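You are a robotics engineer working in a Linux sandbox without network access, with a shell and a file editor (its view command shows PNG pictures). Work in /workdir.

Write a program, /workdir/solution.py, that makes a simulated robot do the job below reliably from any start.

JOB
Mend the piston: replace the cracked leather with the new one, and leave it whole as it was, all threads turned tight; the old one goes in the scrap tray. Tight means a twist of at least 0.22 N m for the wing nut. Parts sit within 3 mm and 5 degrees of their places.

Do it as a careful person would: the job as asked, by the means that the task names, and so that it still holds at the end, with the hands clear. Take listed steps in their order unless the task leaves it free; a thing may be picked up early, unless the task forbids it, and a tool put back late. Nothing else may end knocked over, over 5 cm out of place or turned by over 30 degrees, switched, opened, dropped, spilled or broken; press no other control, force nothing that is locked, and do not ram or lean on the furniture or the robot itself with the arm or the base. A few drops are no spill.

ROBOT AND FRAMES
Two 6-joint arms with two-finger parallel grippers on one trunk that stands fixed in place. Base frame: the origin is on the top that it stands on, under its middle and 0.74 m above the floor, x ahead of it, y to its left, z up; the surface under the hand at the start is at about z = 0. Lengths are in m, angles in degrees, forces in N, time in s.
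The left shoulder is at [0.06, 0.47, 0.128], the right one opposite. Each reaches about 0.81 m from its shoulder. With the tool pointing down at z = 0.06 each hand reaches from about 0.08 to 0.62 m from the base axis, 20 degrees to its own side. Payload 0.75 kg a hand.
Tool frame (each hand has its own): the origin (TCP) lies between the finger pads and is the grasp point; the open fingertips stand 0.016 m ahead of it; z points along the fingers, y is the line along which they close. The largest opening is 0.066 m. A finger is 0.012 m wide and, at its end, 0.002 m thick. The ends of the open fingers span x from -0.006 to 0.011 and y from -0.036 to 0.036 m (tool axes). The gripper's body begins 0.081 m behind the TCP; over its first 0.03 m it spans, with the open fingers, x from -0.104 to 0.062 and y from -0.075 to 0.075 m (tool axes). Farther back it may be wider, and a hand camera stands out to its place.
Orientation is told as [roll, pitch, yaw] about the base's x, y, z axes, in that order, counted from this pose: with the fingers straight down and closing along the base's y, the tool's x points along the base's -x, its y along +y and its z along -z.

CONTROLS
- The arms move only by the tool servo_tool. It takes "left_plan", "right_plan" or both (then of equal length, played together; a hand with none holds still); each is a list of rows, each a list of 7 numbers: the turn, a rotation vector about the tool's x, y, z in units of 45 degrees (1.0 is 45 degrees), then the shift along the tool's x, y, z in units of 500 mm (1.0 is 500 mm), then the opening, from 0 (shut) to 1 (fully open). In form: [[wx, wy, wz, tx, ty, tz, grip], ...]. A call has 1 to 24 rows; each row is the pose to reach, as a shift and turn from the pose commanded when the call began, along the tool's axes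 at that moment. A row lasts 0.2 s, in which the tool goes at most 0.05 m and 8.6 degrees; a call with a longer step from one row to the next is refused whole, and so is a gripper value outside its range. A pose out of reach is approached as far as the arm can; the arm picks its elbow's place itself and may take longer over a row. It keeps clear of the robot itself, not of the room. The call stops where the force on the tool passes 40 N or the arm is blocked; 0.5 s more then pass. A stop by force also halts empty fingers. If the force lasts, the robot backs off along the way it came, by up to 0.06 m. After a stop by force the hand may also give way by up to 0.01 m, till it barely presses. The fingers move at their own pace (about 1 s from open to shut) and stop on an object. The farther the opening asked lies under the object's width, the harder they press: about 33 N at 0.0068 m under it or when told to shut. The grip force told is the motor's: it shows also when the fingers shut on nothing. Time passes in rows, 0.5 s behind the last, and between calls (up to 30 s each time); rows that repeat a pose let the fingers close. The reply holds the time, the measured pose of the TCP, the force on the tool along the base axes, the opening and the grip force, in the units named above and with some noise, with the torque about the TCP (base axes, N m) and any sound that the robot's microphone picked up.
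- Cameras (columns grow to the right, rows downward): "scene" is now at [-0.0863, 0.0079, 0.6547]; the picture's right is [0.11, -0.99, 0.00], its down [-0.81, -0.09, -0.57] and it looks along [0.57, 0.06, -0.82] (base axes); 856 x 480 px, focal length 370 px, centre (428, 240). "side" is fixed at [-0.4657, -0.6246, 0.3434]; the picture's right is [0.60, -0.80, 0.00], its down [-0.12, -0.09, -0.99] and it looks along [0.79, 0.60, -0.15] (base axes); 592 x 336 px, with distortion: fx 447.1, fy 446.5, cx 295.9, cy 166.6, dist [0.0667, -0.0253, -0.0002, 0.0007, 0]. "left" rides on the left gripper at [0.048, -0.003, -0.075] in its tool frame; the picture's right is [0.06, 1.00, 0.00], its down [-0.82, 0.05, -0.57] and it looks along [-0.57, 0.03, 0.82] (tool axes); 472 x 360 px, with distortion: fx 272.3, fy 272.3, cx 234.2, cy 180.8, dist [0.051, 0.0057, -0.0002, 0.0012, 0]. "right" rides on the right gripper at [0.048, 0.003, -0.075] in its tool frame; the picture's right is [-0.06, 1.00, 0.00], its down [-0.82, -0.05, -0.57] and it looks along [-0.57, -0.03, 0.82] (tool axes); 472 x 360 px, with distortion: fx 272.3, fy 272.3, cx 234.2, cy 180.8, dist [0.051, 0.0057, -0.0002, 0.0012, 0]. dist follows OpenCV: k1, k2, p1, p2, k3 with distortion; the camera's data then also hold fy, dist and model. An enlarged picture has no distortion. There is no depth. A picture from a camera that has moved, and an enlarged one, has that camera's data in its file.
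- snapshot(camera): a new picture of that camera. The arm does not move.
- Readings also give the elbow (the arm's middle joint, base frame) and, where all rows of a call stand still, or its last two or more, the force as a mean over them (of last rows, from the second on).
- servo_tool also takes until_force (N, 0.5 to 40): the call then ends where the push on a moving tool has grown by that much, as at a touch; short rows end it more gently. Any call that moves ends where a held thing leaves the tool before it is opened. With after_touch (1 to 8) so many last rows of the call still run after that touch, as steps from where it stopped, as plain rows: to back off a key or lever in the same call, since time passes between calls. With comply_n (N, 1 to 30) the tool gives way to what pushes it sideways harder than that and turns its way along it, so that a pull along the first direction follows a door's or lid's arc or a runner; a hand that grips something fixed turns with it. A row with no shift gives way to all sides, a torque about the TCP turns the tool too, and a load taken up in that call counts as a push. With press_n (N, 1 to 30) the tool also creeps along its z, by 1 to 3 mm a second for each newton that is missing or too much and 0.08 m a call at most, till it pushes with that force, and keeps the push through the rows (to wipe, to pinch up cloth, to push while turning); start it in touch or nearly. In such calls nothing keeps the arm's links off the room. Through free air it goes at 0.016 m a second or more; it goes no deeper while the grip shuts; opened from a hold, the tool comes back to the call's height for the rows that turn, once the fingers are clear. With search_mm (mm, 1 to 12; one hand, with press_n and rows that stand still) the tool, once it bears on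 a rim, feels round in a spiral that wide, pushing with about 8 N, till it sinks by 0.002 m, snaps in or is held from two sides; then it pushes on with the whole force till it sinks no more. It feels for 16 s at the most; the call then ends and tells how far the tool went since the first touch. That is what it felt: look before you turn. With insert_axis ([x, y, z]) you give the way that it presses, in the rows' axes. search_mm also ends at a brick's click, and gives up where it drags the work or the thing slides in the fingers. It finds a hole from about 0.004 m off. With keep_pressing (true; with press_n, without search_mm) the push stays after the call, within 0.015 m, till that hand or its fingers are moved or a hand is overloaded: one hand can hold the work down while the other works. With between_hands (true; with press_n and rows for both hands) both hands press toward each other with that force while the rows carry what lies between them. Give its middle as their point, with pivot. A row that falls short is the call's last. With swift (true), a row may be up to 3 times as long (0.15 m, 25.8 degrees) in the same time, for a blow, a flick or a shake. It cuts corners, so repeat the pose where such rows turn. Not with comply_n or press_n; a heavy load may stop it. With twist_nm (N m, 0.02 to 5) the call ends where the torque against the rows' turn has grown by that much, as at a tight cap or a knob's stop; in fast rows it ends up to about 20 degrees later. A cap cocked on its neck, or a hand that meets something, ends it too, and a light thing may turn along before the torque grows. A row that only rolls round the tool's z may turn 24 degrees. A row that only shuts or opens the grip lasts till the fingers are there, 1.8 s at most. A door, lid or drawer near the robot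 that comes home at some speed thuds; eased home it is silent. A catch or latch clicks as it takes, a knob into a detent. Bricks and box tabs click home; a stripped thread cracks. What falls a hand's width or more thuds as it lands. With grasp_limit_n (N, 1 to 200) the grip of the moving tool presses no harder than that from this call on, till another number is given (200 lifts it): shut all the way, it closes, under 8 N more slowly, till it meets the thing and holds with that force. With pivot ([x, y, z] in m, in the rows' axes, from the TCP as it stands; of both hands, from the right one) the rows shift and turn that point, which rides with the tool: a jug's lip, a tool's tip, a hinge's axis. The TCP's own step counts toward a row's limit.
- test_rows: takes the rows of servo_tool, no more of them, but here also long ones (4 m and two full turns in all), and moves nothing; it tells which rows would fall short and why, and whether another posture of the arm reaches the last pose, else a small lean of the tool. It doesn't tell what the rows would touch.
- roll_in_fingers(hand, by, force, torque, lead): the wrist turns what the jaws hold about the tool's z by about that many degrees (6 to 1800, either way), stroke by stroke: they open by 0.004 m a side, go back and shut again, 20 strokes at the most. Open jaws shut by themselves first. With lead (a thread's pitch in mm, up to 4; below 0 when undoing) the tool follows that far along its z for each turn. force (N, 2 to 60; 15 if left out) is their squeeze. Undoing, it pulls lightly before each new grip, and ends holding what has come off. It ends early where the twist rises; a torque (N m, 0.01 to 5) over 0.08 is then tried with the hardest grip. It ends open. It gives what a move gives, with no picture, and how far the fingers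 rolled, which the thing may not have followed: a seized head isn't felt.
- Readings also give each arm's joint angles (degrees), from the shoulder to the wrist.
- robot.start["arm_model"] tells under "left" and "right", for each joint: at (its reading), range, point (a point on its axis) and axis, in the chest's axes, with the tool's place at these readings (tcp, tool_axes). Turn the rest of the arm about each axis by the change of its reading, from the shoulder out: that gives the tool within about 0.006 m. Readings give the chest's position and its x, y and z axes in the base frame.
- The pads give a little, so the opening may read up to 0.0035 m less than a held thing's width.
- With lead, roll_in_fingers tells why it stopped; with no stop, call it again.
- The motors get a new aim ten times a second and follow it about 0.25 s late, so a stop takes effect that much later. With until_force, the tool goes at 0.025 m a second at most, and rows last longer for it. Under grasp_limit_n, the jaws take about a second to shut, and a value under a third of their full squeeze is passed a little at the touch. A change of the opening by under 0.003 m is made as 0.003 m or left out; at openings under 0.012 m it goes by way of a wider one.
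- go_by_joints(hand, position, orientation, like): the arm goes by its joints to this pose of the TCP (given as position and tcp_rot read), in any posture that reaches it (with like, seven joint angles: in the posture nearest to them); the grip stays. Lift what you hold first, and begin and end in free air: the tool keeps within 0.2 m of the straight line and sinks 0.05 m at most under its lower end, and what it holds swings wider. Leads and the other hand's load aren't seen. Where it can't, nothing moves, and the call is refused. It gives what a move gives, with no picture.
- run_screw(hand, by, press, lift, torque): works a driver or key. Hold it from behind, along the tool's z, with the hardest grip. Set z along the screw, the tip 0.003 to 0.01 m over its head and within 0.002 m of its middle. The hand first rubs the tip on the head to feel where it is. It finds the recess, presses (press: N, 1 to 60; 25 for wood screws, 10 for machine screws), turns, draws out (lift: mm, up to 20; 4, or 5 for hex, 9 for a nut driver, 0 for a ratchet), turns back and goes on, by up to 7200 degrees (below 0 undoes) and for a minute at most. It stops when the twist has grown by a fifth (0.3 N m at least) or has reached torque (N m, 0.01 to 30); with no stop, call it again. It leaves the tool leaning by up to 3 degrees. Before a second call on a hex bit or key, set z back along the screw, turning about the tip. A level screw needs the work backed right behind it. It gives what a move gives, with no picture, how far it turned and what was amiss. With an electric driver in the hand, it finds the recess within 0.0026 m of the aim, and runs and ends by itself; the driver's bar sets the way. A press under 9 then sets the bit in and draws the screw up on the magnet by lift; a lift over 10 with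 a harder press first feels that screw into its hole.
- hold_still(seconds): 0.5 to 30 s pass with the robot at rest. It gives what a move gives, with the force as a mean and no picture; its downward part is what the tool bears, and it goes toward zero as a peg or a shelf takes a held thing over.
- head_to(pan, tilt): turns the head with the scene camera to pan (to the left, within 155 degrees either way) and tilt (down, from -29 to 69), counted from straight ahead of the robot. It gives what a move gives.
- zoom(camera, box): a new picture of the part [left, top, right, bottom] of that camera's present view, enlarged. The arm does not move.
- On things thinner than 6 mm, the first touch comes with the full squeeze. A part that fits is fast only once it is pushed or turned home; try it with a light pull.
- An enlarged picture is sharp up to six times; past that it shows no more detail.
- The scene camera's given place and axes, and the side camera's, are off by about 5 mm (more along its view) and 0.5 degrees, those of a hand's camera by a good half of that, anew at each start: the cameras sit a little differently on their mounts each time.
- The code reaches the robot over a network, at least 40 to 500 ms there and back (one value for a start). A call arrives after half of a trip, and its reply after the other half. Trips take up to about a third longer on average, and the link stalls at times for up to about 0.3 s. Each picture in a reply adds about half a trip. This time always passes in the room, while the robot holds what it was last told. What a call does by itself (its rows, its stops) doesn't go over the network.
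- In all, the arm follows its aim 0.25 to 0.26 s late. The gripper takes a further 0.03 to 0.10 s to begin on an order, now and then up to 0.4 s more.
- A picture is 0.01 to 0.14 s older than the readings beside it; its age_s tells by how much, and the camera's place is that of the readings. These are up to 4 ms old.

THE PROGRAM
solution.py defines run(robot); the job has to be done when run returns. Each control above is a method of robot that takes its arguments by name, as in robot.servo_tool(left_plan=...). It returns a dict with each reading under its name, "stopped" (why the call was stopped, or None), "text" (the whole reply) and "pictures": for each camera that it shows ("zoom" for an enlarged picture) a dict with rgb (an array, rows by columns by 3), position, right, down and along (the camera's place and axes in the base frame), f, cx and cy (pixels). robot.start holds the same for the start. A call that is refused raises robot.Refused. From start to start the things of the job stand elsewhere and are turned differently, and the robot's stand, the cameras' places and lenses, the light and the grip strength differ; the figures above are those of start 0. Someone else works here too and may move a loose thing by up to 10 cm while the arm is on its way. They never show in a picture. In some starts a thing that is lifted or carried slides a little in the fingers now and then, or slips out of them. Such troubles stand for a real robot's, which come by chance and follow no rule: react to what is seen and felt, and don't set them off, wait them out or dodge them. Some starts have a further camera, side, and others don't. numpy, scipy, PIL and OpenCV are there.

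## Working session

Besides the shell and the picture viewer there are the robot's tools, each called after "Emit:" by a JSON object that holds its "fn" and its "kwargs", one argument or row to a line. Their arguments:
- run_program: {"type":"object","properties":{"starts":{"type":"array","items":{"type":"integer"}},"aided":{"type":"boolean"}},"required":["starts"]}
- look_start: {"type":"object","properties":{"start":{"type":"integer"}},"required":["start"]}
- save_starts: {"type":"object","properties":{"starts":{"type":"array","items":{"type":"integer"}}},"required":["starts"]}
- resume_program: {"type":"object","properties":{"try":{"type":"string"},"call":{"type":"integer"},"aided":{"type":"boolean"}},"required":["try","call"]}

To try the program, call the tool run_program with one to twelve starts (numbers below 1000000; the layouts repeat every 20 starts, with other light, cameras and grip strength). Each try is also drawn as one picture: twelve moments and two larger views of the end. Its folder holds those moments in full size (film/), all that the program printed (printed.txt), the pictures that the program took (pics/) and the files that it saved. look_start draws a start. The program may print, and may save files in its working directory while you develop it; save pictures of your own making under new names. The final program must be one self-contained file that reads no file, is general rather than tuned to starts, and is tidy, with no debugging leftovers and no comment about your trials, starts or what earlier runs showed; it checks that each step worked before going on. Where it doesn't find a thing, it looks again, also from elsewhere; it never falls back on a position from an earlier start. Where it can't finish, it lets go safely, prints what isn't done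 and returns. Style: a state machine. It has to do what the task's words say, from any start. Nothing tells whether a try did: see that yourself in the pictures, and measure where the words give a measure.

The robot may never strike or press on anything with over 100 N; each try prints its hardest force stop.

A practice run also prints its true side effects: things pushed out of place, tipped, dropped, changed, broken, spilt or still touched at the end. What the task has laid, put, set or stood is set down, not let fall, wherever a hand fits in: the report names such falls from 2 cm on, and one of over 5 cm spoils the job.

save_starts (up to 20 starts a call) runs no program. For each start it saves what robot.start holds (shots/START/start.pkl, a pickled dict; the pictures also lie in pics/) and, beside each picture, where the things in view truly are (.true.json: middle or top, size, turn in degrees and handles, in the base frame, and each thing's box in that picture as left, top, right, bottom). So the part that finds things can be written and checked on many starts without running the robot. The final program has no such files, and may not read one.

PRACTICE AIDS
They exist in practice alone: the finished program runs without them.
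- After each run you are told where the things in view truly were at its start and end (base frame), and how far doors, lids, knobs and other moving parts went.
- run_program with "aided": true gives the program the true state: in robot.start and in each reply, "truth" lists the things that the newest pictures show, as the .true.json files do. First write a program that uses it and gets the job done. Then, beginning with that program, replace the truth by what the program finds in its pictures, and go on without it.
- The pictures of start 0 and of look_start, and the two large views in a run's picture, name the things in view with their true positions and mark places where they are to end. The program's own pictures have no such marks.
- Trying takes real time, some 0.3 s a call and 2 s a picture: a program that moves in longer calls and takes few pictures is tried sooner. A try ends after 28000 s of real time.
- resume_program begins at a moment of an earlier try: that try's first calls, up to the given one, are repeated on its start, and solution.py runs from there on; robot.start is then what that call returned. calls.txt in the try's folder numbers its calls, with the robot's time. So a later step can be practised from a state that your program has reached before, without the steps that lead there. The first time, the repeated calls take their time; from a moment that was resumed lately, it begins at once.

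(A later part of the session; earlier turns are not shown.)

```bash
cd /workdir/dev; cat p4_see.py p5_bench.py
```

```text
from p3_things import *


# ---------------------------------------------------------------- seeing

def zoom(robot, camera, local, radius):
    """An enlarged picture of a ball around a point, given in the camera's frame."""
    plain = robot.start["pictures"][camera]
    size = np.array(plain["rgb"].shape[1::-1])
    half = size / 2 * np.clip(2 * plain["f"] * radius / local[2] / size[1], 1 / 6, 1)
    middle = np.clip(local[:2] / local[2] * plain["f"] + [plain["cx"], plain["cy"]], half, size - half)
    box = np.round(np.r_[middle - half, middle + half]).astype(int)
    return robot.zoom(camera=camera, box=box.tolist())["pictures"]["zoom"]


def hand_view(arm, centre, radius):
    """The hand camera's view of a ball around this point of the bench."""
    picture = zoom(arm.robot, arm.side, (arm.pose * arm.mount).into(centre), radius)
    read_tool = camera_pose(picture) * arm.read_mount.inverse()
    hand = arm.pose * arm.forward(arm.q)[0].moved(arm.rounding).inverse() * read_tool
    view = View(picture, hand * arm.mount)
    view.hand = hand
    view.screens = [(fingers(arm.gap), hand)] + ([(arm.load.shape, hand * arm.held)] if arm.load else [])
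    return view


def nudged(pose, x):
    return pose.moved(x[:3], x[3:6])


def matches(view, shape, guesses, reach, screens, blur=2.0):
    """Slides each guess by up to `reach` on its level to where the picture agrees most; best first."""
    guesses = [guess for guess in guesses if view.scale(guess.p) > 0 and view.shows(view.pixels(guess.p), -40)]
    span = int(reach * np.median([view.scale(guess.p) for guess in guesses])) + 1 if guesses else 0
    found = []
    for guess in guesses:
        edges = placed(shape.outline(guess, view.pose.p, screens), guess)
        if len(edges) > 40:
            score, shift = view.best_shift(edges, span, blur)
            middle = edges[:, :3].mean(0)
            found.append((score, guess.moved(view.on_level(view.pixels(middle) + shift, middle[2]) - middle)))
    return sorted(found, key=lambda match: -match[0])


def refine(view, shape, pose, spread, screens):
    """Fits the shape's pose to the picture. Gives it, and the share of its edges that are borne out."""
    x, borne = np.zeros(6), []
    for spans in ((5, 4, 3), (3, 2, 2)):
        edges = shape.outline(nudged(pose, x), view.pose.p, screens)
        if len(edges) < 40:
            return pose, 0.0
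        x, borne = view.fit(lambda x: placed(edges, nudged(pose, x)), x, spread, spans)
    return nudged(pose, x), float(np.sum(borne) / len(edges))


def spread_of(across, height, tilt, yaw):
    return np.r_[across * MM, across * MM, height * MM, tilt * DEG, tilt * DEG, yaw * DEG]


def turned(pose, step, whole=180):
    return [pose.moved(rotation=angle * DEG * UP) for angle in np.arange(0, whole, step)]


def around(pose, step, count):
    """Poses on a level grid, `count` steps to each side."""
    steps = np.arange(-count, count + 1) * step
    return [pose.moved([x, y, 0]) for x in steps for y in steps]


def find_standing(view, shape, guesses, reach, screens, spread):
    """The pose of a round part or of the nut, standing near one of the guesses."""
    best = (None, 0.0)
    for _, pose in matches(view, HUB if shape is NUT else shape, guesses, reach, screens)[:3]:
        closer = matches(view, shape, turned(pose, 6) if shape is NUT else [pose], 3 * MM, screens, 1.5)
        if closer:
            best = max(best, refine(view, shape, closer[0][1], spread, screens), key=lambda fit: fit[1])
    return best


def find_held(view, shape, held):
    """The pose of a part between the fingers, which may have slid or tipped since it was at `held`."""
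    pinch, screens = Pose([0, 0, TIP - 6 * MM]), view.screens[:1]
    guesses = [view.hand * pinch.moved([0, 0, slide * MM], [0, tip * DEG, 0]) * pinch.inverse() * held
               for slide in (-3, 0, 3, 6) for tip in (-16, -8, 0, 8, 16)]
    fits = [refine(view, shape, pose, spread_of(3, 3, 3, 6), screens) for _, pose in matches(view, shape, guesses, 6 * MM, screens)[:4]]
    pose, borne = max(fits, key=lambda fit: fit[1], default=(view.hand * held, 0.0))
    return view.hand.inverse() * pose, borne


def fit_fingertips(view, gap):
    """Where the camera truly sits on the hand: its shift from where it was thought to."""
    tips = [placed(fingertip_edges(side, gap), view.hand) for side in (-1, 1)]
    lead = np.vstack([np.tile(view.best_shift(tip, 32, 1.5)[1], (len(tip), 1)) for tip in tips])
    edges = np.vstack(tips)
    x, borne = view.fit(lambda x: edges - np.r_[view.hand.R @ x, 0, 0, 0], np.zeros(3), [10 * MM] * 3, (4, 3, 2), lead)
    return x, borne.mean()


def piston_members(piston, stack):
    return [(BLOCK, piston), (ROD, piston)] + [(shape, piston * at) for shape, at in stack]


def piston_edges(view, piston, stack):
    """The edges of the block and of all that stands on it, in the piston's frame."""
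    members = piston_members(piston, stack)
    edges = [placed(shape.outline(at, view.pose.p, members[:i] + members[i + 1:] + view.screens), piston.inverse() * at)
             for i, (shape, at) in enumerate(members)]
    return edges[0], np.vstack(edges[1:])


WIDE, NEAR, LEVEL = spread_of(40, 40, 4, 4), spread_of(4, 4, 0.7, 0.7), spread_of(4, 0.02, 0.005, 0.7)


def fit_piston(view, piston, stack, spread=NEAR):
    """The piston's pose as this view has it, and which of its edges are borne out.

    `stack` lists (shape, pose on the piston). WIDE allows for an arm that is not calibrated;
    LEVEL is for a view that shows too little to tell height and tilt.
    """
    block, tall = piston_edges(view, piston, stack)
    x, wide = np.zeros(6), spread is WIDE
    if wide:
        tries = [np.r_[share * (view.pose.p - piston.p), yaw * DEG * UP]
                 for yaw in range(-10, 11, 2) for share in (-0.06, -0.03, 0, 0.03, 0.06)]
        found = [view.best_shift(placed(block, nudged(piston, t)), 90) for t in tries]
        best = int(np.argmax([score for score, _ in found]))
        x, _ = view.fit(lambda x: placed(block, nudged(piston, x)), tries[best], spread, (8, 6, 4, 3), found[best][1])
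    top = tall[tall[:, 2] > tall[:, 2].max(initial=0) - 20 * MM]
    shifts = [view.best_shift(placed(edges, nudged(piston, x)), span, 1.5)[1] for edges, span in ((block, 10), (top, 30 if wide else 10))]
    edges = np.vstack([block, tall])
    share = np.clip((edges[:, 2:3] - 30 * MM) / (90 * MM), 0, 1)
    x, borne = view.fit(lambda x: placed(edges, nudged(piston, x)), x, spread, (4, 3, 2, 2), (1 - share) * shifts[0] + share * shifts[1])
    return nudged(piston, x), borne


def support(borne):
    """How strongly a picture speaks for a set of edges."""
    return int(borne.sum()) - int((~borne).sum())


def warmth(rgb):
    """How far a colour leans to orange."""
    return np.log((rgb[..., 0] + 8.0) / (rgb[..., 2] + 8.0))


def is_orange(view, cup):
    """Tells the new leather from the old, by its rim against what lies around it."""
    def colours(radius, z):
        u, v = np.clip(np.round(view.pixels(cup.out(circle([0, 0, z], radius, 60)[:, :3] * MM))), 0, view.size - 1).astype(int).T
        return warmth(view.rgb[v, u])
    return np.median(colours(26.9, 18)) - np.percentile(colours(45, 0), 25) > 0.35


def red_patches(view):
    """Guesses of the tray's pose, from patches of red on the table; largest first."""
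    red, green, blue = np.moveaxis(np.log(cv2.blur(view.rgb, (3, 3)) + 8.0), -1, 0)
    redness = (red - green) - 1.3 * np.maximum(green - blue - np.median(green - blue), 0)
    count, labels, stats, _ = cv2.connectedComponentsWithStats((redness - np.median(red - green) > 0.4).astype(np.uint8))
    guesses = []
    for label in 1 + np.argsort(-stats[1:, cv2.CC_STAT_AREA])[:4]:
        points = view.on_level(np.argwhere(labels == label)[:, ::-1], 0.014)[:, :2]
        middle, sides, _ = cv2.minAreaRect(points.astype(np.float32))
        if 0.05 < min(sides) and max(sides) < 0.22:
            guesses.append(upright([*middle, 0]))
    return guesses
from p4_see import *


# ---------------------------------------------------------------- the bench

HOVER = 0.045           # how far over a grasp the hand waits and looks
FREE_ROOM = 0.022       # a clearance that leaves nothing to wish for
OVER_ROD = 0.17         # the hand's height for looking at the piston


class Obstacle:
    """A box with rounded corners, or a cylinder, that reaches from below up to `top`."""

    def __init__(self, pose, top, radius=0.0, half=(0.0, 0.0)):
        self.pose, self.top, self.radius, self.half = pose, top, radius, np.array(half)

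    def distance(self, points):
        local = self.pose.into(points)
        beside = np.linalg.norm(np.maximum(np.abs(local[..., :2]) - self.half, 0), axis=-1) - self.radius
        above = local[..., 2] - self.top
        return np.where((beside > 0) & (above > 0), np.hypot(beside, above), np.maximum(beside, above))


class Stance:
    """A pose of the hand at a part, with the width that it grips and its opening around that."""

    def __init__(self, hand, span, opening, cost):
        self.hand, self.span, self.opening, self.cost = hand, span, opening, cost
        self.merit = None


def hull(arm, gap):
    """Points on the outside of the hand and of its load, in the tool's frame."""
    points = [(x, y, z) for x in np.linspace(-104, 62, 15) for y in np.linspace(-75, 75, 14) for z in (-81, -111)]
    points += [corner for side in (-1, 1) for back in range(0, 61, 10) for corner in finger(side, gap / MM)(back)]
    points = np.array(points) * MM
    if arm.load:
        points = np.vstack([points] + [arm.held.out(circle([0, 0, 0], r, 12)[:, :3]) for r in (arm.load.radius, 6 * MM)])
    return points


def table_grid(step, near=0.05, far=0.56, side=0.45):
    return [upright([x, y, 0]) for x in np.arange(near, far, step) for y in np.arange(-side, side + step / 2, step)]


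class Bench:
    """Where things are, and where a hand can go among them."""

    def __init__(self, shoulders):
        self.old = Part("cracked leather", CUP, 62, 28, 18, 55, 5, 66)
        self.new = Part("new leather", CUP, 62, 28, 18, 55, 5, 66)
        self.spreader = Part("spreader", SPREADER, 66, 22, 26, 25.3, 15.5, 38)
        self.weight = Part("weight", WEIGHT, 92, 20, 14, 39.2, 3, 60)
        self.nut = Part("wing nut", NUT, 106, 27, 28, 23.2, 3.5, 66)
        self.mended = [self.new, self.spreader, self.weight, self.nut]
        self.parts = [self.old] + self.mended
        self.stack = [self.old, self.spreader, self.weight, self.nut]
        self.nut_height = self.nut.seat
        self.piston = self.tray = self.leaflet = None
        self.robot = [Obstacle(upright([x, 0, 0]), top, radius)
                      for x, top, radius in ((0, 0.075, 0.05), (0, 0.14, 0.035), (-0.03, 0.25, 0.03))]
        self.robot += [Obstacle(upright([*shoulder[:2], 0]), top, radius)
                       for shoulder in shoulders for top, radius in ((0.02, 0.12), (0.085, 0.072), (0.17, 0.05))]

    def on_rod(self, z):
        return self.piston.moved(z * UP)

    def stacked(self, stack=None, nut_height=None):
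        """The stack's shapes with their poses on the piston; the nut counts by its hub."""
        return [(HUB, upright((nut_height or self.nut_height) * UP)) if part is self.nut else (part.shape, upright(part.seat * UP))
                for part in (self.stack if stack is None else stack)]

    def in_tray(self, pose):
        return pose is not None and np.all(np.abs(self.tray.into(pose.p)) < [0.05, 0.035, 0.012])

    def obstacles(self, but=None):
        things = list(self.robot)
        if self.piston:
            things += [Obstacle(self.piston, 0.031, half=(0.04, 0.06)), Obstacle(self.piston, 0.062, 0.024),
                       Obstacle(self.piston, ROD_TIP, 0.006)]
            things += [Obstacle(self.piston, part.seat + part.height + 0.01 * (part is self.nut), part.radius) for part in self.stack]
        if self.tray:
            things += [Obstacle(self.tray * Pose([*at, 0]), 0.025, half=half) for side in (-1, 1)
                       for at, half in (((side * 0.067, 0), (0.003, 0.055)), ((0, side * 0.052), (0.07, 0.003)))]
        if self.leaflet:
            things.append(Obstacle(self.leaflet * Pose([0.095, 0, 0.131], turn([0, -LEAFLET_SLOPE, 0])), 0.005, half=(0.165, 0.215)))
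        return things + [Obstacle(part.pose, part.height, part.radius) for part in self.parts if part.pose and part is not but]

    def clearance(self, points, but=None):
        """The least distance to any obstacle, taken over the points' last axis."""
        return np.min([thing.distance(points).min(-1) for thing in self.obstacles(but)], axis=0)

    def best_of(self, arm, groups, but):
        """The best stance that the hand can come down to, or None. Later groups cost more."""
        best = None
        for group in groups:
            if best and best.merit > FREE_ROOM - 0.004 - group[0].cost:
                break
            points = hull(arm, group[0].opening)
            for stance in group:
                hand, above, roll = stance.hand, stance.hand.moved(HOVER * UP), abs(arm.roll_at(stance.hand))
                if min(arm.spare(hand), arm.spare(above)) < 0 or roll > 155 * DEG:
                    continue
                clear = self.clearance(np.vstack([hand.towards(above, share).out(points) for share in (0, 0.5, 1)]), but)
                stance.merit = min(clear, FREE_ROOM) - 0.0015 * roll ** 2 - stance.cost
                if clear > 2 * MM and not (best and best.merit > stance.merit) and arm.can_take(hand) and arm.can_take(above):
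                    best = stance
        return best

    def stance_to_take(self, arm, part, at, plain=False):
        """How to take a part: straight from above if it can be done, else leaning or in a narrower way."""
        ways = [(np.arange(0, 360, 15), part.width, 0.0)]
        if part is self.nut:
            ways = [((-90, 90), part.width, 0.0), ((0, 180), 2 * part.radius, 0.012), ((-115, -65, 65, 115), part.width, 0.014)]
        groups = [[Stance(part.grasp(at, at.yaw + yaw * DEG, side * lean * DEG), span, min(OPEN, span + room),
                          cost + 0.002 * (room < 0.02) + (0.006 + 0.0003 * lean) * (lean > 0)) for yaw in yaws for side in {1, -1 if lean else 1}]
                  for yaws, span, cost in ways for room in (0.026, 0.009) for lean in (0, 10, 18, 26, 34)]
        groups.sort(key=lambda group: group[0].cost)
        return self.best_of(arm, groups[:1] if plain else groups, part)

    def stance_to_put(self, arm, places):
        opening = min(OPEN, arm.span + 0.016)
        groups = [[Stance(at * arm.held.inverse(), arm.span, opening, 0.002 * i) for at in turned(place, 15, 360)] for i, place in enumerate(places)]
        return self.best_of(arm, groups, arm.load)

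    def free_spot(self, arm, taker):
        """The hand's pose for setting its load down where the taker can pick it up again."""
        part, spots = arm.load, table_grid(0.015, near=0.09, far=0.5, side=0.42)
        centres = np.array([spot.p for spot in spots])
        room = self.clearance(centres[:, None] + 0.012 * UP, part) - part.radius
        room[np.all(np.abs(self.tray.into(centres)[:, :2]) < [0.07, 0.055], axis=1)] = 0
        aside = centres - self.piston.p
        sight_line = np.r_[self.piston.p[:2] + [0.09, 0], 0]
        behind = (aside @ sight_line > 0) & (np.abs(np.cross(aside, sight_line)[:, 2]) < 0.06 * norm(sight_line))
        reaches = np.array([np.linalg.norm((centres - one.shoulder)[:, :2], axis=1) for one in (arm, taker)])
        between_arms = np.maximum(0.16 - np.abs(centres[:, 1]), 0) * (arm is taker)
        cost = (0.5 * np.linalg.norm(aside, axis=1) + 3 * np.maximum(0.055 - room, 0) + 0.05 * behind + 0.4 * between_arms
                + 2 * np.maximum(reaches - 0.53, 0).sum(0) + 2 * np.maximum(0.27 - reaches, 0).sum(0))
        usable, options = np.flatnonzero((room > 0.015) & (reaches.max(0) < 0.69)), []
        for index in usable[np.argsort(cost[usable])][:120]:
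            put = self.stance_to_put(arm, [spots[index]])
            take = put and self.stance_to_take(taker, part, upright(centres[index], (put.hand * arm.held).yaw), plain=part is not self.old)
            if take:
                options.append((4 * (put.merit + take.merit) - cost[index], put.hand))
                if len(options) == 10 or min(put.merit, take.merit) > 0.8 * FREE_ROOM:
                    break
        if not options:
            raise Trouble(f"there is no free place for the {part.name}")
        return max(options, key=lambda option: option[0])[1]

    def travel(self, arm, goal, but=None):
        """Takes the hand to the goal, no higher than it has to go to keep clear of things."""
        start, points = arm.pose, hull(arm, arm.gap)
        roll = arm.sense * arm.q[5] + wrap(arm.roll_at(start) - arm.sense * arm.q[5])
        swing = arm.roll_at(goal) - roll + wrap(arm.bearing(goal.out(arm.wrist)) - arm.bearing(start.out(arm.wrist)))
        length = norm((goal.p - start.p)[:2])
        shares = np.linspace(0, 1, int(max(length / 0.025, abs(swing) / (7 * DEG))) + 2)
        unswung = Pose(goal.p, turn(-swing * UP) @ goal.R)
        way = [start.towards(unswung, share).moved(rotation=share * swing * UP) for share in shares]
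        heights = []
        for pose in way:
            options = [arm.within_reach(pose.at_height(z)) for z in np.arange(pose.p[2], max(0.22, pose.p[2] + MM), 0.008)]
            clear = self.clearance(np.array([option.out(points) for option in options]), but)
            heights.append(options[np.argmax(np.minimum(clear, 0.014))].p[2])
        fall = np.abs(shares[:, None] - shares) * length
        heights = np.max(np.array(heights) - 1.2 * np.maximum(fall - 0.026, 0), axis=1)
        arm.move(*[arm.within_reach(pose.at_height(z)) for pose, z in zip(way, heights)], goal)
```

```bash
cd /workdir/dev; sed -n 1,300p p6_job.py
```

```text
from p5_bench import *


# ---------------------------------------------------------------- looking the bench over

class Lookout:
    """Finds things with the head's camera and enters them on the bench."""

    def __init__(self, robot, bench):
        self.robot, self.bench = robot, bench
        self.fix = Pose()       # from where the camera is told to be to where it is
        self.aim = self.whole = None

    def face(self, pan, tilt):
        if self.aim != (pan, tilt):
            self.robot.head_to(pan=pan, tilt=tilt)
            self.aim = (pan, tilt)
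        self.whole = self.view_of(self.robot.snapshot(camera="scene")["pictures"]["scene"])

    def view_of(self, picture):
        view = View(picture, self.fix * camera_pose(picture))
        view.screens = piston_members(self.bench.piston, self.bench.stacked()) if self.bench.piston else []
        return view

    def close_up(self, centre, radius):
        return self.view_of(zoom(self.robot, "scene", self.whole.pose.into(centre), radius))

    def survey(self, carried):
        """Looks for everything that is not in a hand, from other sides too if something is missing."""
        bench = self.bench
        wanted = None
        for pan, tilt in ((0, 55), (32, 50), (-32, 50), (0, 67)):
            self.face(pan, tilt)
            if wanted is None and (bench.piston or self.find_piston()):
                self.read_stack(carried)
                wanted = [part for part in bench.parts if part not in bench.stack + carried]
                bench.tray = bench.leaflet = None
            if wanted is not None:
                bench.tray = bench.tray or self.find_tray()
                bench.leaflet = bench.leaflet or self.find_leaflet()
                wanted = self.find_parts(wanted)
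                if bench.tray and not wanted:
                    return
        missing = ["piston"] if wanted is None else [part.name for part in wanted] + ["scrap tray"] * (not bench.tray)
        raise Trouble("not found: " + ", ".join(missing))

    def find_piston(self):
        bench, wide = self.bench, self.close_up([0.27, 0, 0.03], 0.26)
        round_parts = Shape([Raised(solid, at.p[2] / MM) for shape, at in [(ROD, Pose())] + bench.stacked() for solid in shape.solids])
        for _, guess in matches(wide, round_parts, table_grid(0.06, near=0.1, far=0.5, side=0.36), 0.04, [], 1.5)[:4]:
            view = self.close_up(guess.p + 0.05 * UP, 0.085)
            for _, block in matches(view, BLOCK, turned(guess.moved(rotation=-90 * DEG * UP), 3), 0.012, [(round_parts, guess)])[:1]:
                seen, borne = fit_piston(view, block, bench.stacked(), WIDE)
                if borne.mean() > 0.5:
                    bench.piston = upright([*seen.p[:2], 0], seen.yaw)
                    self.fix = Pose(bench.piston.p - seen.p) * self.fix
                    self.face(*self.aim)
                    return True
        return False

    def read_stack(self, carried):
        """Settles whether a part that went missing is on the rod."""
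        bench = self.bench
        lost = [part for part in bench.parts if part not in bench.stack + carried and not part.pose and part.handled]
        if lost:
            view = self.close_up(bench.on_rod(0.08).p, 0.07)
            view.screens = []
            options = [(bench.stack + extra, height) for extra in [[]] + [[part] for part in lost]
                       for height in (NUT_HEIGHTS if bench.nut in bench.stack + extra else [bench.nut_height])]
            bench.stack, bench.nut_height = max(options, key=lambda option: support(fit_piston(view, bench.piston, bench.stacked(*option))[1]))
            self.face(*self.aim)

    def find_tray(self):
        for guess in red_patches(self.whole):
            view = self.close_up(guess.p, 0.11)
            for _, pose in matches(view, TRAY, turned(guess, 3), 0.03, view.screens)[:1]:
                pose, borne = refine(view, TRAY, pose, spread_of(10, 1, 0.3, 5), view.screens)
                if borne > 0.35:
                    return upright([*pose.p[:2], 0], pose.yaw)
        return None

    def find_leaflet(self):
        guesses = [pose.moved(rotation=yaw * DEG * UP) for pose in table_grid(0.1, near=0.25, far=0.7) for yaw in range(-45, 46, 3)]
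        for score, pose in matches(self.whole, LEAFLET, guesses, 0.07, [])[:1]:
            if score > 0.4:
                return refine(self.whole, LEAFLET, pose, spread_of(20, 1, 0.2, 3), [])[0]
        return None

    def find_parts(self, wanted):
        """Finds these parts, first where they last stood. Gives those that are still missing."""
        missing = [part for part in wanted if not (part.pose and self.confirm(part, part.pose))]
        for part in missing:
            part.pose = None
        wide = self.close_up([0.25, 0.25 * np.tan(self.aim[0] * DEG), 0], 0.26) if missing else None
        for part in missing:
            found = matches(wide, HUB if part.shape is NUT else part.shape, table_grid(0.06), 0.04, wide.screens, 1.2)
            tried = [other.pose for other in self.bench.parts if other.pose]
            for _, guess in found:
                if len(tried) < 8 and all(norm((guess.p - pose.p)[:2]) > 0.025 for pose in tried):
                    tried.append(guess)
                    if self.confirm(part, guess):
                        break
        return [part for part in missing if not part.pose]

    def confirm(self, part, guess):
        view = self.close_up(guess.p + 0.01 * UP, 0.05)
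        pose, borne = find_standing(view, part.shape, [guess], 0.015, view.screens, spread_of(10, 1.5, 1, 5))
        if borne < 0.5 or (part.shape is CUP and is_orange(view, pose) != (part is self.bench.new)):
            return False
        part.pose = upright(pose.p, pose.yaw)
        return True


# ---------------------------------------------------------------- the job

class Job:
    """The state machine. Each state is a method that gives the next state, or None at the end."""

    MAX_TROUBLES = 14

    def __init__(self, robot):
        self.left, self.right = self.arms = [Arm(robot, side) for side in ("left", "right")]
        self.bench = Bench([arm.shoulder for arm in self.arms])
        self.lookout = Lookout(robot, self.bench)
        self.tight = False
        self.troubles = 0

    def run(self):
        state = self.survey
        while state:
            try:
                state = state()
            except (Trouble, self.left.robot.Refused) as trouble:
                print("Trouble:", trouble)
                self.troubles += 1
                if state == self.give_up:
                    break
                state = self.recover if self.troubles <= self.MAX_TROUBLES else self.give_up
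        print("Not done: " + "; ".join(self.undone()) if self.undone() else "The piston is mended.")

    def undone(self):
        bench = self.bench
        items = [f"the {part.name} is not on the piston" for part in bench.mended if part not in bench.stack]
        items += ["the cracked leather is not in the tray"] * (not (bench.tray and bench.in_tray(bench.old.pose)))
        return items + ["the wing nut is not tight"] * (not self.tight)

    # states

    def survey(self):
        for arm in self.arms:
            self.rest(arm)
        self.lookout.survey([arm.load for arm in self.arms if arm.load])
        return self.decide

    def decide(self):
        bench = self.bench
        if any(arm.load for arm in self.arms):
            return self.deliver
        if bench.stack != bench.mended[:len(bench.stack)]:
            return self.unscrew if bench.stack[-1] is bench.nut else self.take_off
        if bench.stack != bench.mended or not bench.in_tray(bench.old.pose):
            return self.fetch
        return self.inspect if self.tight else self.tighten

    def deliver(self):
        bench, arm = self.bench, self.carrier()
        if arm.load is bench.old:
            return self.scrap if bench.stance_to_put(arm, self.tray_places()) else self.park
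        due = bench.stack + [arm.load] == bench.mended[:len(bench.stack) + 1]
        askew = arm.held.lean > (4 if arm.load is bench.nut else 8) * DEG
        crosswise = arm.load is bench.nut and abs(arm.held.R[0, 1]) < np.cos(12 * DEG)
        return self.fit if due and arm is self.left and not (askew or crosswise) else self.park

    def unscrew(self):
        bench, arm = self.bench, self.left
        self.tight = False
        self.grip_nut(-60 * DEG)
        for stroke in range(24):
            angle = 90 * DEG - arm.q[5]
            arm.roll(angle, PITCH * angle / (2 * np.pi))
            bench.nut_height += PITCH * angle / (2 * np.pi)
            if bench.nut_height > THREAD_TOP + 0.25 * MM and self.nut_lifts():
                self.lift_off(bench.nut)
                return self.deliver
            self.regrip_nut(-np.pi, look=stroke == 0)
        raise Trouble("the wing nut does not come off")

    def take_off(self):
        bench, arm = self.bench, self.left
        part = bench.stack[-1]
        grasp = part.grasp(bench.on_rod(part.seat), self.yaw_at_piston())
        self.over_piston(grasp.yaw)
        arm.jaws(part.opening)
        self.reach(arm, grasp.at_height(ROD_TIP + TIP + 0.004), along=3 * MM)
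        self.reach(arm, grasp)
        self.close_on(arm, part, part.width)
        self.lift_off(part)
        return self.deliver

    def park(self):
        bench, arm = self.bench, self.carrier()
        part = arm.load
        self.look_in_hand(arm)
        taker = self.left if part is not bench.old else self.right if arm is self.left else self.left
        self.set_down(arm, bench.free_spot(arm, taker))
        return self.decide

    def scrap(self):
        bench, arm = self.bench, self.carrier()
        self.look_in_hand(arm)
        stance = bench.stance_to_put(arm, self.tray_places())
        if not stance:
            raise Trouble("the tray is out of reach")
        place, yaw = bench.tray.inverse() * stance.hand, stance.hand.yaw
        bench.travel(arm, arm.within_reach(pointing_down(upright(bench.tray.p, yaw).out([-0.035, 0, 0.12]), yaw)))
        view = hand_view(arm, bench.tray.p, 0.12)
        guesses = [bench.tray.moved(z * MM * UP, yaw * DEG * UP) for z in (-6, 0, 6) for yaw in (-4, -2, 0, 2, 4)]
        fits = [refine(view, TRAY, pose, spread_of(10, 5, 1, 3), view.screens) for _, pose in matches(view, TRAY, guesses, 0.025, view.screens)[:3]]
        tray, borne = max(fits, key=lambda fit: fit[1], default=(None, 0.0))
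        if borne < 0.35:
            raise Trouble("the tray is not where it was")
        bench.tray = upright(tray.p, tray.yaw)
        self.set_down(arm, bench.tray * place)
        return self.survey

    def fetch(self):
        bench = self.bench
        part = bench.old if not bench.in_tray(bench.old.pose) else bench.mended[len(bench.stack)]
        arms = self.arms[::-1] if part is bench.old and bench.tray.p[1] < 0.05 else self.arms
        arm = next((arm for arm in arms if bench.stance_to_take(arm, part, part.pose)), None)
        if not arm:
            raise Trouble(f"no hand can get at the {part.name}")
        self.make_ready(arm)
        stance = self.home_in(arm, part)
        self.reach(arm, stance.hand, across=1.5 * MM)
        self.close_on(arm, part, stance.span)
        self.take(arm, part, part.pose)
        arm.move(arm.within_reach(arm.pose.moved(HOVER * UP)))
        self.look_in_hand(arm)
        return self.deliver

    def fit(self):
        bench, arm = self.bench, self.left
        part = arm.load
        seat = THREAD_TOP if part is bench.nut else part.seat
        at = self.lined_up(part)
        for nudge in ((0, 0), (0, 0), (2, 0), (-2, 0), (0, 2), (0, -2)):
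            self.aim_at_rod(at)
            hand = at.moved([*np.array(nudge) * MM, 0]) * arm.held.inverse()
            self.reach(arm, hand.moved((ROD_TIP + 0.006) * UP), across=0.5 * MM, along=2 * MM)
            arm.press(hand.moved(max(ROD_TIP - 0.011, seat - 0.003) * UP))
            if (arm.pose * arm.held).p[2] < ROD_TIP - (1.7 if part is bench.nut else 5) * MM:
                break
            arm.move(arm.pose.moved(0.014 * UP), step=0.01)
        else:
            raise Trouble(f"the {part.name} does not go on the rod")
        if part is bench.nut:
            arm.load, bench.nut_height = None, THREAD_TOP
            bench.stack.append(part)
            return self.screw_down
        for _ in range(3):
            if arm.press(hand.moved((seat - 0.004) * UP), step=0.007) < 0.009:
                break
        else:
            raise Trouble(f"the {part.name} sticks on the rod")
        arm.release(part.opening)
        bench.stack.append(part)
        arm.move(arm.pose.at_height(ROD_TIP + TIP + 0.012), step=0.015)
        self.over_piston(arm.pose.yaw)
        return self.decide

    def tighten(self):
        self.grip_nut(60 * DEG)
        return self.screw_down

    def screw_down(self):
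        bench, arm = self.bench, self.left
        for stroke in range(26):
            before = arm.q[5]
            angle = -90 * DEG - before
            near = bench.nut_height < bench.nut.seat + PITCH
            stopped = arm.roll(angle, PITCH * angle / (2 * np.pi), (11 if near else 22) * DEG, twist_nm=0.2)
            bench.nut_height = max(bench.nut.seat, bench.nut_height + PITCH * (arm.q[5] - before) / (2 * np.pi))
            if stopped or arm.torque[2] > 0.25:
                return self.pull_tight
            self.regrip_nut(np.pi, look=stroke in (1, 13, 19))
        raise Trouble("the wing nut does not seat")

    def pull_tight(self):
        arm, readings = self.left, [0.0]
        while arm.q[5] > -165 * DEG and min(readings[-2:]) < TIGHT:
            arm.roll(0.0 if readings[-1] >= TIGHT else -2.5 * DEG, rest=2)
            readings.append(arm.torque[2])
        self.tight = min(readings[-2:]) >= TIGHT
        arm.slacken()
        arm.release()
        arm.move(arm.within_reach(arm.pose.at_height(OVER_ROD)), step=0.015)
        if not self.tight:
            raise Trouble("the wing nut is not tight yet")
        return self.decide
```

```bash
cd /workdir/dev; sed -n 300,600p p6_job.py; cat tail.py
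```

```text
        return self.decide

    def inspect(self):
        bench = self.bench
        self.over_piston(self.yaw_at_piston())
        if self.see_nut().p[2] > bench.nut.seat + 2 * MM:
            print("The wing nut is tight before it is down.")
            self.troubles += 1
            return self.unscrew if self.troubles <= self.MAX_TROUBLES else self.give_up
        self.survey()
        return self.decide if self.undone() else None

    def recover(self):
        """Gets both hands free and clear of things; a part that is still held stays in the hand."""
        for arm in self.arms:
            if arm.grip == 0:
                arm.jaws(0)
                if not (arm.load and arm.grips()):
                    arm.release(min(OPEN, arm.gap + 0.012) if arm.gap > 0.01 else 0.03)
            self.withdraw(arm)
        return self.survey

    def give_up(self):
        for arm in self.arms:
            self.withdraw(arm)
            if arm.load and arm.grips():
                self.set_down(arm, self.bench.free_spot(arm, arm))
            arm.release()
            self.rest(arm)

    # getting about

    def carrier(self):
        return self.left if self.left.load else self.right

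    def rest(self, arm):
        home = pointing_down([arm.shoulder[0] + 0.24, arm.shoulder[1], 0.22])
        if norm(arm.pose.p - home.p) > 0.02:
            self.withdraw(arm)
            if not self.bench.piston and arm.pose.p[0] > home.p[0]:
                home = home.at_height(arm.pose.p[2])
            self.bench.travel(arm, home.at_height(max(home.p[2], 0.3 * (not self.bench.piston))))

    def withdraw(self, arm):
        """Rises straight up, off the rod or from among the things on the table."""
        pose, piston = arm.pose, self.bench.piston
        on_rod = piston and norm((pose.p - piston.p)[:2]) < 0.03
        height = ROD_TIP + TIP + 0.025 if on_rod else 0.065
        if pose.p[2] < height - 0.005:
            arm.move(arm.within_reach(pose.at_height(height)), step=0.012, free=False)

    def make_ready(self, arm):
        """Sends the other arm out of the way and, the first time, calibrates this one."""
        self.rest(self.right if arm is self.left else self.left)
        if not arm.calibrated:
            self.calibrate(arm)

    def reach(self, arm, goal, across=0.8 * MM, along=1.0 * MM):
        arm.move(goal, step=0.015)
        if not (arm.settle(goal, across, along) or arm.settle(goal, across + MM, along + 1.5 * MM, 4)):
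            raise Trouble(f"the {arm.side} hand does not get to its place")

    def yaw_at_piston(self):
        return self.left.bearing(self.bench.piston.p) + 60 * DEG

    def over_piston(self, yaw):
        arm = self.left
        self.make_ready(arm)
        self.bench.travel(arm, arm.within_reach(pointing_down(self.bench.on_rod(OVER_ROD).p, yaw)))
        if arm.grip < 1:
            arm.jaws(OPEN)
        self.sight(arm)

    # looking with the hands' cameras

    def calibrate(self, arm):
        """Learns how the camera sits on the hand, and how the hand truly stands to the piston."""
        piston = self.bench.piston
        arm.jaws(OPEN)
        for back, height in ((0.05, 0.21), (0.09, 0.2), (0.02, 0.22)):
            yaw = arm.bearing(piston.p)
            self.bench.travel(arm, arm.within_reach(pointing_down(upright(piston.p, yaw).out([-back, 0, height]), yaw)))
            arm.mount = arm.read_mount
            shift, borne = fit_fingertips(hand_view(arm, arm.pose.out([0, 0, 0.01]), 0.034), arm.gap)
            if borne > 0.5:
                arm.mount = arm.mount.moved(shift)
            if self.try_sight(arm, WIDE) and borne > 0.5:
                break
        else:
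            raise Trouble(f"the {arm.side} hand's camera does not show the piston")
        self.sight(arm)
        if arm is self.left:
            self.centre_jaws(arm)
        arm.calibrated = True

    def centre_jaws(self, arm):
        """Two sights with only the wrist turned between them tell how the jaws sit on its axis."""
        piston = self.bench.piston
        self.bench.travel(arm, arm.within_reach(pointing_down(self.bench.on_rod(OVER_ROD).p, arm.bearing(piston.p) + 75 * DEG)))
        self.sight(arm)
        first = arm.pose.R
        arm.roll(-150 * DEG)
        error = self.sight(arm)
        slip = np.linalg.lstsq((arm.pose.R - first)[:2, :2], np.c_[error[:2], error[3:5]], rcond=None)[0]
        pose = arm.pose
        arm.jaw = arm.jaw * Pose([*slip[:, 0], 0], turn([*slip[:, 1], 0]))
        arm.correct(arm.pose.error_to(pose))

    def try_sight(self, arm, spread=NEAR):
        """Corrects the arm by a look at the piston. Gives the error that was found, or None."""
        bench = self.bench
        view = hand_view(arm, bench.on_rod(0.06).p, 0.11 if spread is WIDE else 0.075)
        seen, borne = fit_piston(view, bench.piston, bench.stacked(), spread)
        if len(borne) < 60 or borne.mean() < 0.5:
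            return None
        error = view.hand.error_to(bench.piston * seen.inverse() * view.hand)
        arm.correct(error)
        return list(error)

    def sight(self, arm):
        error = self.try_sight(arm) or (self.try_sight(arm, WIDE) and self.try_sight(arm))
        if not error:
            raise Trouble("the piston does not look as it should")
        return np.array(error)

    def see_nut(self):
        """The nut's pose on the rod."""
        bench, arm = self.bench, self.left
        view = hand_view(arm, bench.on_rod(0.125).p, 0.036)
        guesses = [pose for z in NUT_HEIGHTS for pose in turned(bench.on_rod(z), 6)]
        fits = [refine(view, NUT, pose, spread_of(0.7, 3, 0.5, 5), view.screens)
                for _, pose in matches(view, NUT, guesses, 1.5 * MM, view.screens)[:3]]
        pose, borne = max(fits, key=lambda fit: fit[1])
        if borne < 0.4:
            raise Trouble("the wing nut is not seen on the rod")
        bench.nut_height = float(np.clip(pose.p[2], bench.nut.seat, THREAD_TOP))
        return pose

    def look_in_hand(self, arm):
        view = hand_view(arm, (arm.pose * arm.held).out([0, 0, arm.load.height * 0.6]), arm.load.radius + 0.011)
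        held, borne = find_held(view, arm.load.shape, arm.held)
        if borne > 0.4:
            arm.held = held
        return borne > 0.4

    def home_in(self, arm, part):
        """Comes down to just over a part on the table, following it by sight. Gives the stance for the grasp."""
        for _ in range(4):
            stance = self.bench.stance_to_take(arm, part, part.pose)
            if not stance:
                raise Trouble(f"the {arm.side} hand cannot get at the {part.name}")
            arm.jaws(stance.opening)
            self.bench.travel(arm, stance.hand.moved(HOVER * UP), part)
            if self.still_there(arm, part, stance):
                self.reach(arm, stance.hand.moved((part.height - part.grip + 0.008) * UP), across=3 * MM, along=3 * MM)
                if self.still_there(arm, part, stance):
                    self.reach(arm, stance.hand.moved((part.height - part.grip + 0.003) * UP), across=1.2 * MM, along=2.5 * MM)
                    return stance
                arm.move(arm.within_reach(arm.pose.moved(0.03 * UP)))
        raise Trouble(f"the {part.name} does not keep still")

    def still_there(self, arm, part, stance):
        """Looks at the part and moves the stance with it. False if it is so far off as to need a new stance."""
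        view = hand_view(arm, part.pose.p + 0.01 * UP, 0.055)
        pose, borne = find_standing(view, part.shape, around(part.pose, 0.018, 1), 0.011, view.screens, spread_of(10, 3, 1, 5))
        if borne < 0.5:
            raise Trouble(f"the {part.name} is not where it was")
        shift, swing = pose.p - part.pose.p, wrap(pose.yaw - part.pose.yaw, np.pi) * (part.shape is NUT)
        stance.hand, part.pose = stance.hand.moved(shift, swing * UP), upright(pose.p, part.pose.yaw + swing)
        return norm(shift) < 0.012 and abs(swing) < 12 * DEG

    def lined_up(self, part):
        """How the held part is to stand over the rod, so that the arm has it easy."""
        bench, arm = self.bench, self.left
        wish = 90 * DEG if part is bench.nut else 60 * DEG

        def cost(at):
            hand = at.moved(0.13 * UP) * arm.held.inverse()
            return abs(arm.roll_at(hand) - wish) + 200 * max(0.0, 0.002 - arm.spare(hand))
        return min(turned(bench.piston, 5, 360), key=cost)

    def aim_at_rod(self, at):
        """Looks past the held part at the rod, and at the part in the fingers."""
        arm = self.left
        hand = at.moved((ROD_TIP + 0.022) * UP) * arm.held.inverse()
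        ahead = upright([0, 0, 0], hand.yaw).out([arm.load.radius + 0.008, 0, 0])
        self.bench.travel(arm, arm.within_reach(hand.moved(ahead)))
        if not self.look_in_hand(arm):
            raise Trouble(f"the {arm.load.name} is not seen in the hand")
        self.try_sight(arm, LEVEL)
        arm.move(at.moved((ROD_TIP + 0.018) * UP) * arm.held.inverse())

    # handling

    def close_on(self, arm, part, span):
        arm.jaws(0)
        arm.span, part.handled = span, True
        if not arm.grips():
            raise Trouble(f"the fingers have not got the {part.name}")

    def take(self, arm, part, at):
        arm.load, arm.held, part.pose = part, arm.pose.inverse() * at, None
        arm.held.p[1] = 0.0

    def lift_off(self, part):
        bench, arm = self.bench, self.left
        at = bench.on_rod(part.seat)
        if part is bench.nut:
            at = upright(arm.pose.p - (part.grip + TIP) * UP, arm.pose.yaw + 90 * DEG)
        self.take(arm, part, at)
        bench.stack.remove(part)
        for _ in range(5):
            arm.move(upright(bench.on_rod(ROD_TIP + 0.016).p, at.yaw) * arm.held.inverse(), step=0.008)
            self.look_in_hand(arm)
            if (arm.pose * arm.held).p[2] > ROD_TIP + 0.006:
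                return
        raise Trouble(f"the {part.name} sticks on the rod")

    def set_down(self, arm, hand):
        """Puts the load on the table or in the tray, where it would be with the hand at this pose."""
        part, place = arm.load, hand * arm.held
        self.bench.travel(arm, hand.moved(HOVER * UP))
        self.look_in_hand(arm)
        place = upright(place.p, place.yaw)
        hand = place * arm.held.inverse()
        self.reach(arm, hand.moved(0.008 * UP), across=2 * MM, along=3 * MM)
        for depth in (0.004, 0.008, 0.012):
            if arm.press(hand.moved(-depth * UP)) > 2.2 * MM:
                break
        else:
            raise Trouble(f"nothing takes the {part.name}'s weight")
        at = arm.pose * arm.held
        arm.release(min(OPEN, arm.span + 0.016))
        part.pose = upright([*at.p[:2], place.p[2]], at.yaw)
        arm.move(arm.within_reach(arm.pose.moved(HOVER * UP)))

    def tray_places(self):
        return [self.bench.tray * Pose([x, 0, TRAY_FLOOR]) for x in (0, -0.012, 0.012)]

    def nut_grasp(self, yaw):
        return self.bench.nut.grasp(self.bench.on_rod(min(self.bench.nut_height, THREAD_TOP)), yaw)

    def grip_nut(self, roll):
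        """Takes the nut by its hub, between the wings, with the wrist about at this angle."""
        bench, arm = self.bench, self.left
        wish = arm.bearing(bench.piston.p) + roll
        self.over_piston(wish)
        yaw = wish + wrap(self.see_nut().yaw + 90 * DEG - wish, np.pi)
        bench.travel(arm, arm.within_reach(pointing_down(bench.on_rod(OVER_ROD).p, yaw)))
        self.reach(arm, self.nut_grasp(yaw))
        self.close_on(arm, bench.nut, bench.nut.width)

    def regrip_nut(self, back, look):
        arm = self.left
        arm.jaws(OPEN)
        arm.roll(back)
        yaw = arm.pose.yaw
        if look:
            wish = yaw - 0.3 * arm.q[5]
            yaw = wish + wrap(self.see_nut().yaw + 90 * DEG - wish, np.pi)
            arm.roll(yaw - arm.pose.yaw)
        arm.settle(self.nut_grasp(yaw), 1.2 * MM, 1.2 * MM)
        self.close_on(arm, self.bench.nut, self.bench.nut.width)

    def nut_lifts(self):
        """A light pull tells whether the nut is off its thread."""
        arm = self.left
        start = arm.pose
        arm.press(start.moved(0.006 * UP))
        return arm.pose.p[2] - start.p[2] > 3 * MM and arm.grips()


def run(robot):
    Job(robot).run()
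# ---- development tail
import pickle, time, traceback
np.set_printoptions(precision=1, suppress=True, linewidth=220)
LOG=open('log.txt','w'); REC=[]; CTX={}
def log(*a): print('%.0f'%CTX.get('t',0),*a,file=LOG,flush=True)
NAMES={'spreader':'brass spreader','weight':'iron valve weight'}
def keep(tag,view,**kw):
    v=View.__new__(View); v.__dict__.update(view.__dict__); v.tensors={}; v.fields={}; v.screens=[]
    ok,buf=cv2.imencode('.png',view.rgb); d=dict(v.__dict__); d['rgb']=buf
    for k in ('pose','hand'): d[k]=d[k] and (d[k].p,d[k].R)
    REC.append(dict(tag=tag,t=CTX.get('t'),view=d,**kw)); return len(REC)-1
def pz(p): return p and (p.p,p.R)
def drawn(view,shape,pose,screens): return view.pixels(placed(shape.outline(pose,view.pose.p,screens),pose)[:,:3]).astype(np.float32) if pose else np.zeros((0,2))
SH={id(CUP):'CUP',id(NUT):'NUT',id(WEIGHT):'WEIGHT',id(SPREADER):'SPREADER',id(TRAY):'TRAY',id(LEAFLET):'LEAFLET'}
def tru(name):
    t=[t for t in CTX.get('truth') or [] if t['name']==NAMES.get(name,name) and 'centre' in t]
    return t and (np.array(t[0]['centre'])*1e3,t[0]['yaw'],t[0]['tilt'])
def hook():
    g=globals()
    fp,fs,fh,ff,rf=fit_piston,find_standing,find_held,fit_fingertips,refine
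    def fit_piston_(view,piston,stack,spread=NEAR):
        wide=spread is WIDE; seen,b=fp(view,piston,stack,spread); e=piston.error_to(seen)
        i=keep('piston',view,px=view.pixels(seen.out(np.vstack(piston_edges(view,seen,stack))[:,:3])).astype(np.float32),pose=pz(piston),n=len(stack))
        log('  #%d piston'%i,'wide'*wide,e[:3]*1e3,e[3:]/DEG,len(b),b.mean().round(2) if len(b) else 0); return seen,b
    def find_standing_(view,shape,guesses,reach,screens,spread):
        CTX['in']=1; p,b=fs(view,shape,guesses,reach,screens,spread); CTX['in']=0; q=guesses[len(guesses)//2]
        i=keep('stand '+SH[id(shape)],view,px=drawn(view,shape,p,screens),pose=pz(q))
        log('  #%d stand'%i,SH[id(shape)],'hand' if view.hand else 'scene',p and (p.p*1e3),p and (p.p-q.p)*1e3,p and round(p.yaw/DEG),round(b,2)); return p,b
    def find_held_(view,shape,held):
        CTX['in']=1; h,b=fh(view,shape,held); CTX['in']=0; e=held.error_to(h)
        i=keep('held '+SH[id(shape)],view,px=drawn(view,shape,view.hand*h,view.screens[:1]),pose=pz(held),gap=CTX['gap'])
        log('  #%d held'%i,SH[id(shape)],h.p*1e3,'d',e[:3]*1e3,e[3:]/DEG,round(b,2)); return h,b
    def fit_fingertips_(view,gap):
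        x,b=ff(view,gap); log('  #%d tips'%keep('tips',view),x*1e3,round(b,2)); return x,b
    def refine_(view,shape,pose,spread,screens):
        p,b=rf(view,shape,pose,spread,screens)
        if not CTX.get('in'):
            i=keep('refine '+SH[id(shape)],view,px=drawn(view,shape,p,screens),pose=pz(pose)) if not REC or REC[-1]['t']!=CTX['t'] else len(REC)-1
            log('  #%d refine'%i,SH[id(shape)],p.p*1e3,round(p.yaw/DEG,1),round(b,2))
        return p,b
    g.update(fit_piston=fit_piston_,find_standing=find_standing_,find_held=find_held_,fit_fingertips=fit_fingertips_,refine=refine_)
    rd=Arm.read
    def read(self,reply):
        rd(self,reply); CTX['t']=reply['time_s']; CTX['gap']=self.gap; CTX['n']=CTX.get('n',0)
        extra=[l for l in reply['text'].split('\n') if not l.startswith(('left','right','chest','head','time','stops so far'))]
        if extra and reply is not self.robot.start: log('  !!',self.side,'call',CTX['n'],extra,'gap',self.gap)
        if reply is not self.robot.start and np.abs(self.force).max()>22: log('  !F',self.side,self.force,self.pose.p*1e3)
    Arm.read=read
    def wrapm(cls,name,after):
        f=getattr(cls,name)
        def w(self,*a,**k):
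            r=f(self,*a,**k); after(self,a,r); return r
        w.__name__=name; setattr(cls,name,w)
    wrapm(Arm,'press',lambda A,a,r: log('  press',A.side,(A.pose*A.held if A.load else A.pose).p*1e3,'left %.1f'%(r*1e3),'F',A.force))
    wrapm(Arm,'jaws',lambda A,a,r: A.grip==0 and log('  shut',A.side,A.pose.p*1e3,'yaw %.0f lean %.1f q6 %.0f'%(A.pose.yaw/DEG,A.pose.lean/DEG,A.q[5]/DEG),A.gap))
    wrapm(Arm,'roll',lambda A,a,r: A.grip==0 and log('  roll %.0f'%(a[0]/DEG),A.pose.p*1e3,'q6 %.1f Tz %.2f'%(A.q[5]/DEG,A.torque[2]),A.gap))
    wrapm(Arm,'settle',lambda A,a,r: r or log('  unsettled',A.side,A.pose.error_to(a[0])[:3]*1e3,A.bias[1:3]/DEG,A.drag[1:3]))
    for n in 'survey unscrew take_off park scrap fetch fit tighten screw_down pull_tight inspect recover give_up'.split():
        def mk(n,f):
            def w(self):
                b=self.bench; log(n.upper(),'call',CTX['n'],[a.load and a.load.name for a in self.arms],len(b.stack),'cpu %.0f'%time.process_time())
                try: return f(self)
                except Exception as e:
                    log('TROUBLE',repr(e),'call',CTX['n'],[f'{x.name}:{x.lineno}' for x in traceback.extract_tb(e.__traceback__)][1:]); raise
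            return w
        setattr(Job,n,mk(n,getattr(Job,n)))
CALLS=[]; REPLAY=None
def pack(r): return {**r,'pictures':{k:{**p,'rgb':cv2.imencode('.png',np.ascontiguousarray(p['rgb']))[1]} for k,p in (r.get('pictures') or {}).items()}}
def unpack(r): return {**r,'pictures':{k:{**p,'rgb':cv2.imdecode(p['rgb'],1)} for k,p in r['pictures'].items()}}
class Proxy:
    def __init__(s,r):
        s._r=r; s.Refused=r.Refused; s.old=pickle.load(open(f'/workdir/runs/{REPLAY[0]}/calls.pkl','rb'))[:REPLAY[1]+1] if REPLAY else []
        s.start=unpack(s.old[0][2]) if s.old else r.start; CALLS.append(('start',{},pack(s.start)))
    def __getattr__(s,n):
        def w(**k):
            i=CTX.get('n',0)+1
            if i<len(s.old):
                assert s.old[i][0]==n,(i,n,s.old[i][0]); r=unpack(s.old[i][2]); CALLS.append(s.old[i])
            else:
                r=getattr(s._r,n)(**k); CALLS.append((n,k,pack(r if n!='servo_tool' else {**r,'pictures':{}})))
            CTX['n']=i
            if n in('zoom','snapshot') and r.get('truth') is not None:
                T={t['name']:(t['centre'],t['yaw'],t['tilt']) for t in r['truth'] if 'centre' in t}; old=CTX.setdefault('T',{})
                for name,t in T.items():
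                    if name not in old or np.abs(np.subtract(t[0],old[name][0])).max()>.0015 or abs(t[2]-old[name][2])>2: log('    true',name,np.array(t[0])*1e3,t[1],t[2]); old[name]=t
            return r
        return w
def run(robot):
    hook()
    try: Job(Proxy(robot)).run()
    finally:
        log('END calls',CTX['n'],'cpu %.0f'%time.process_time()); pickle.dump(REC,open('rec.pkl','wb')); pickle.dump(CALLS,open('calls.pkl','wb'))
```

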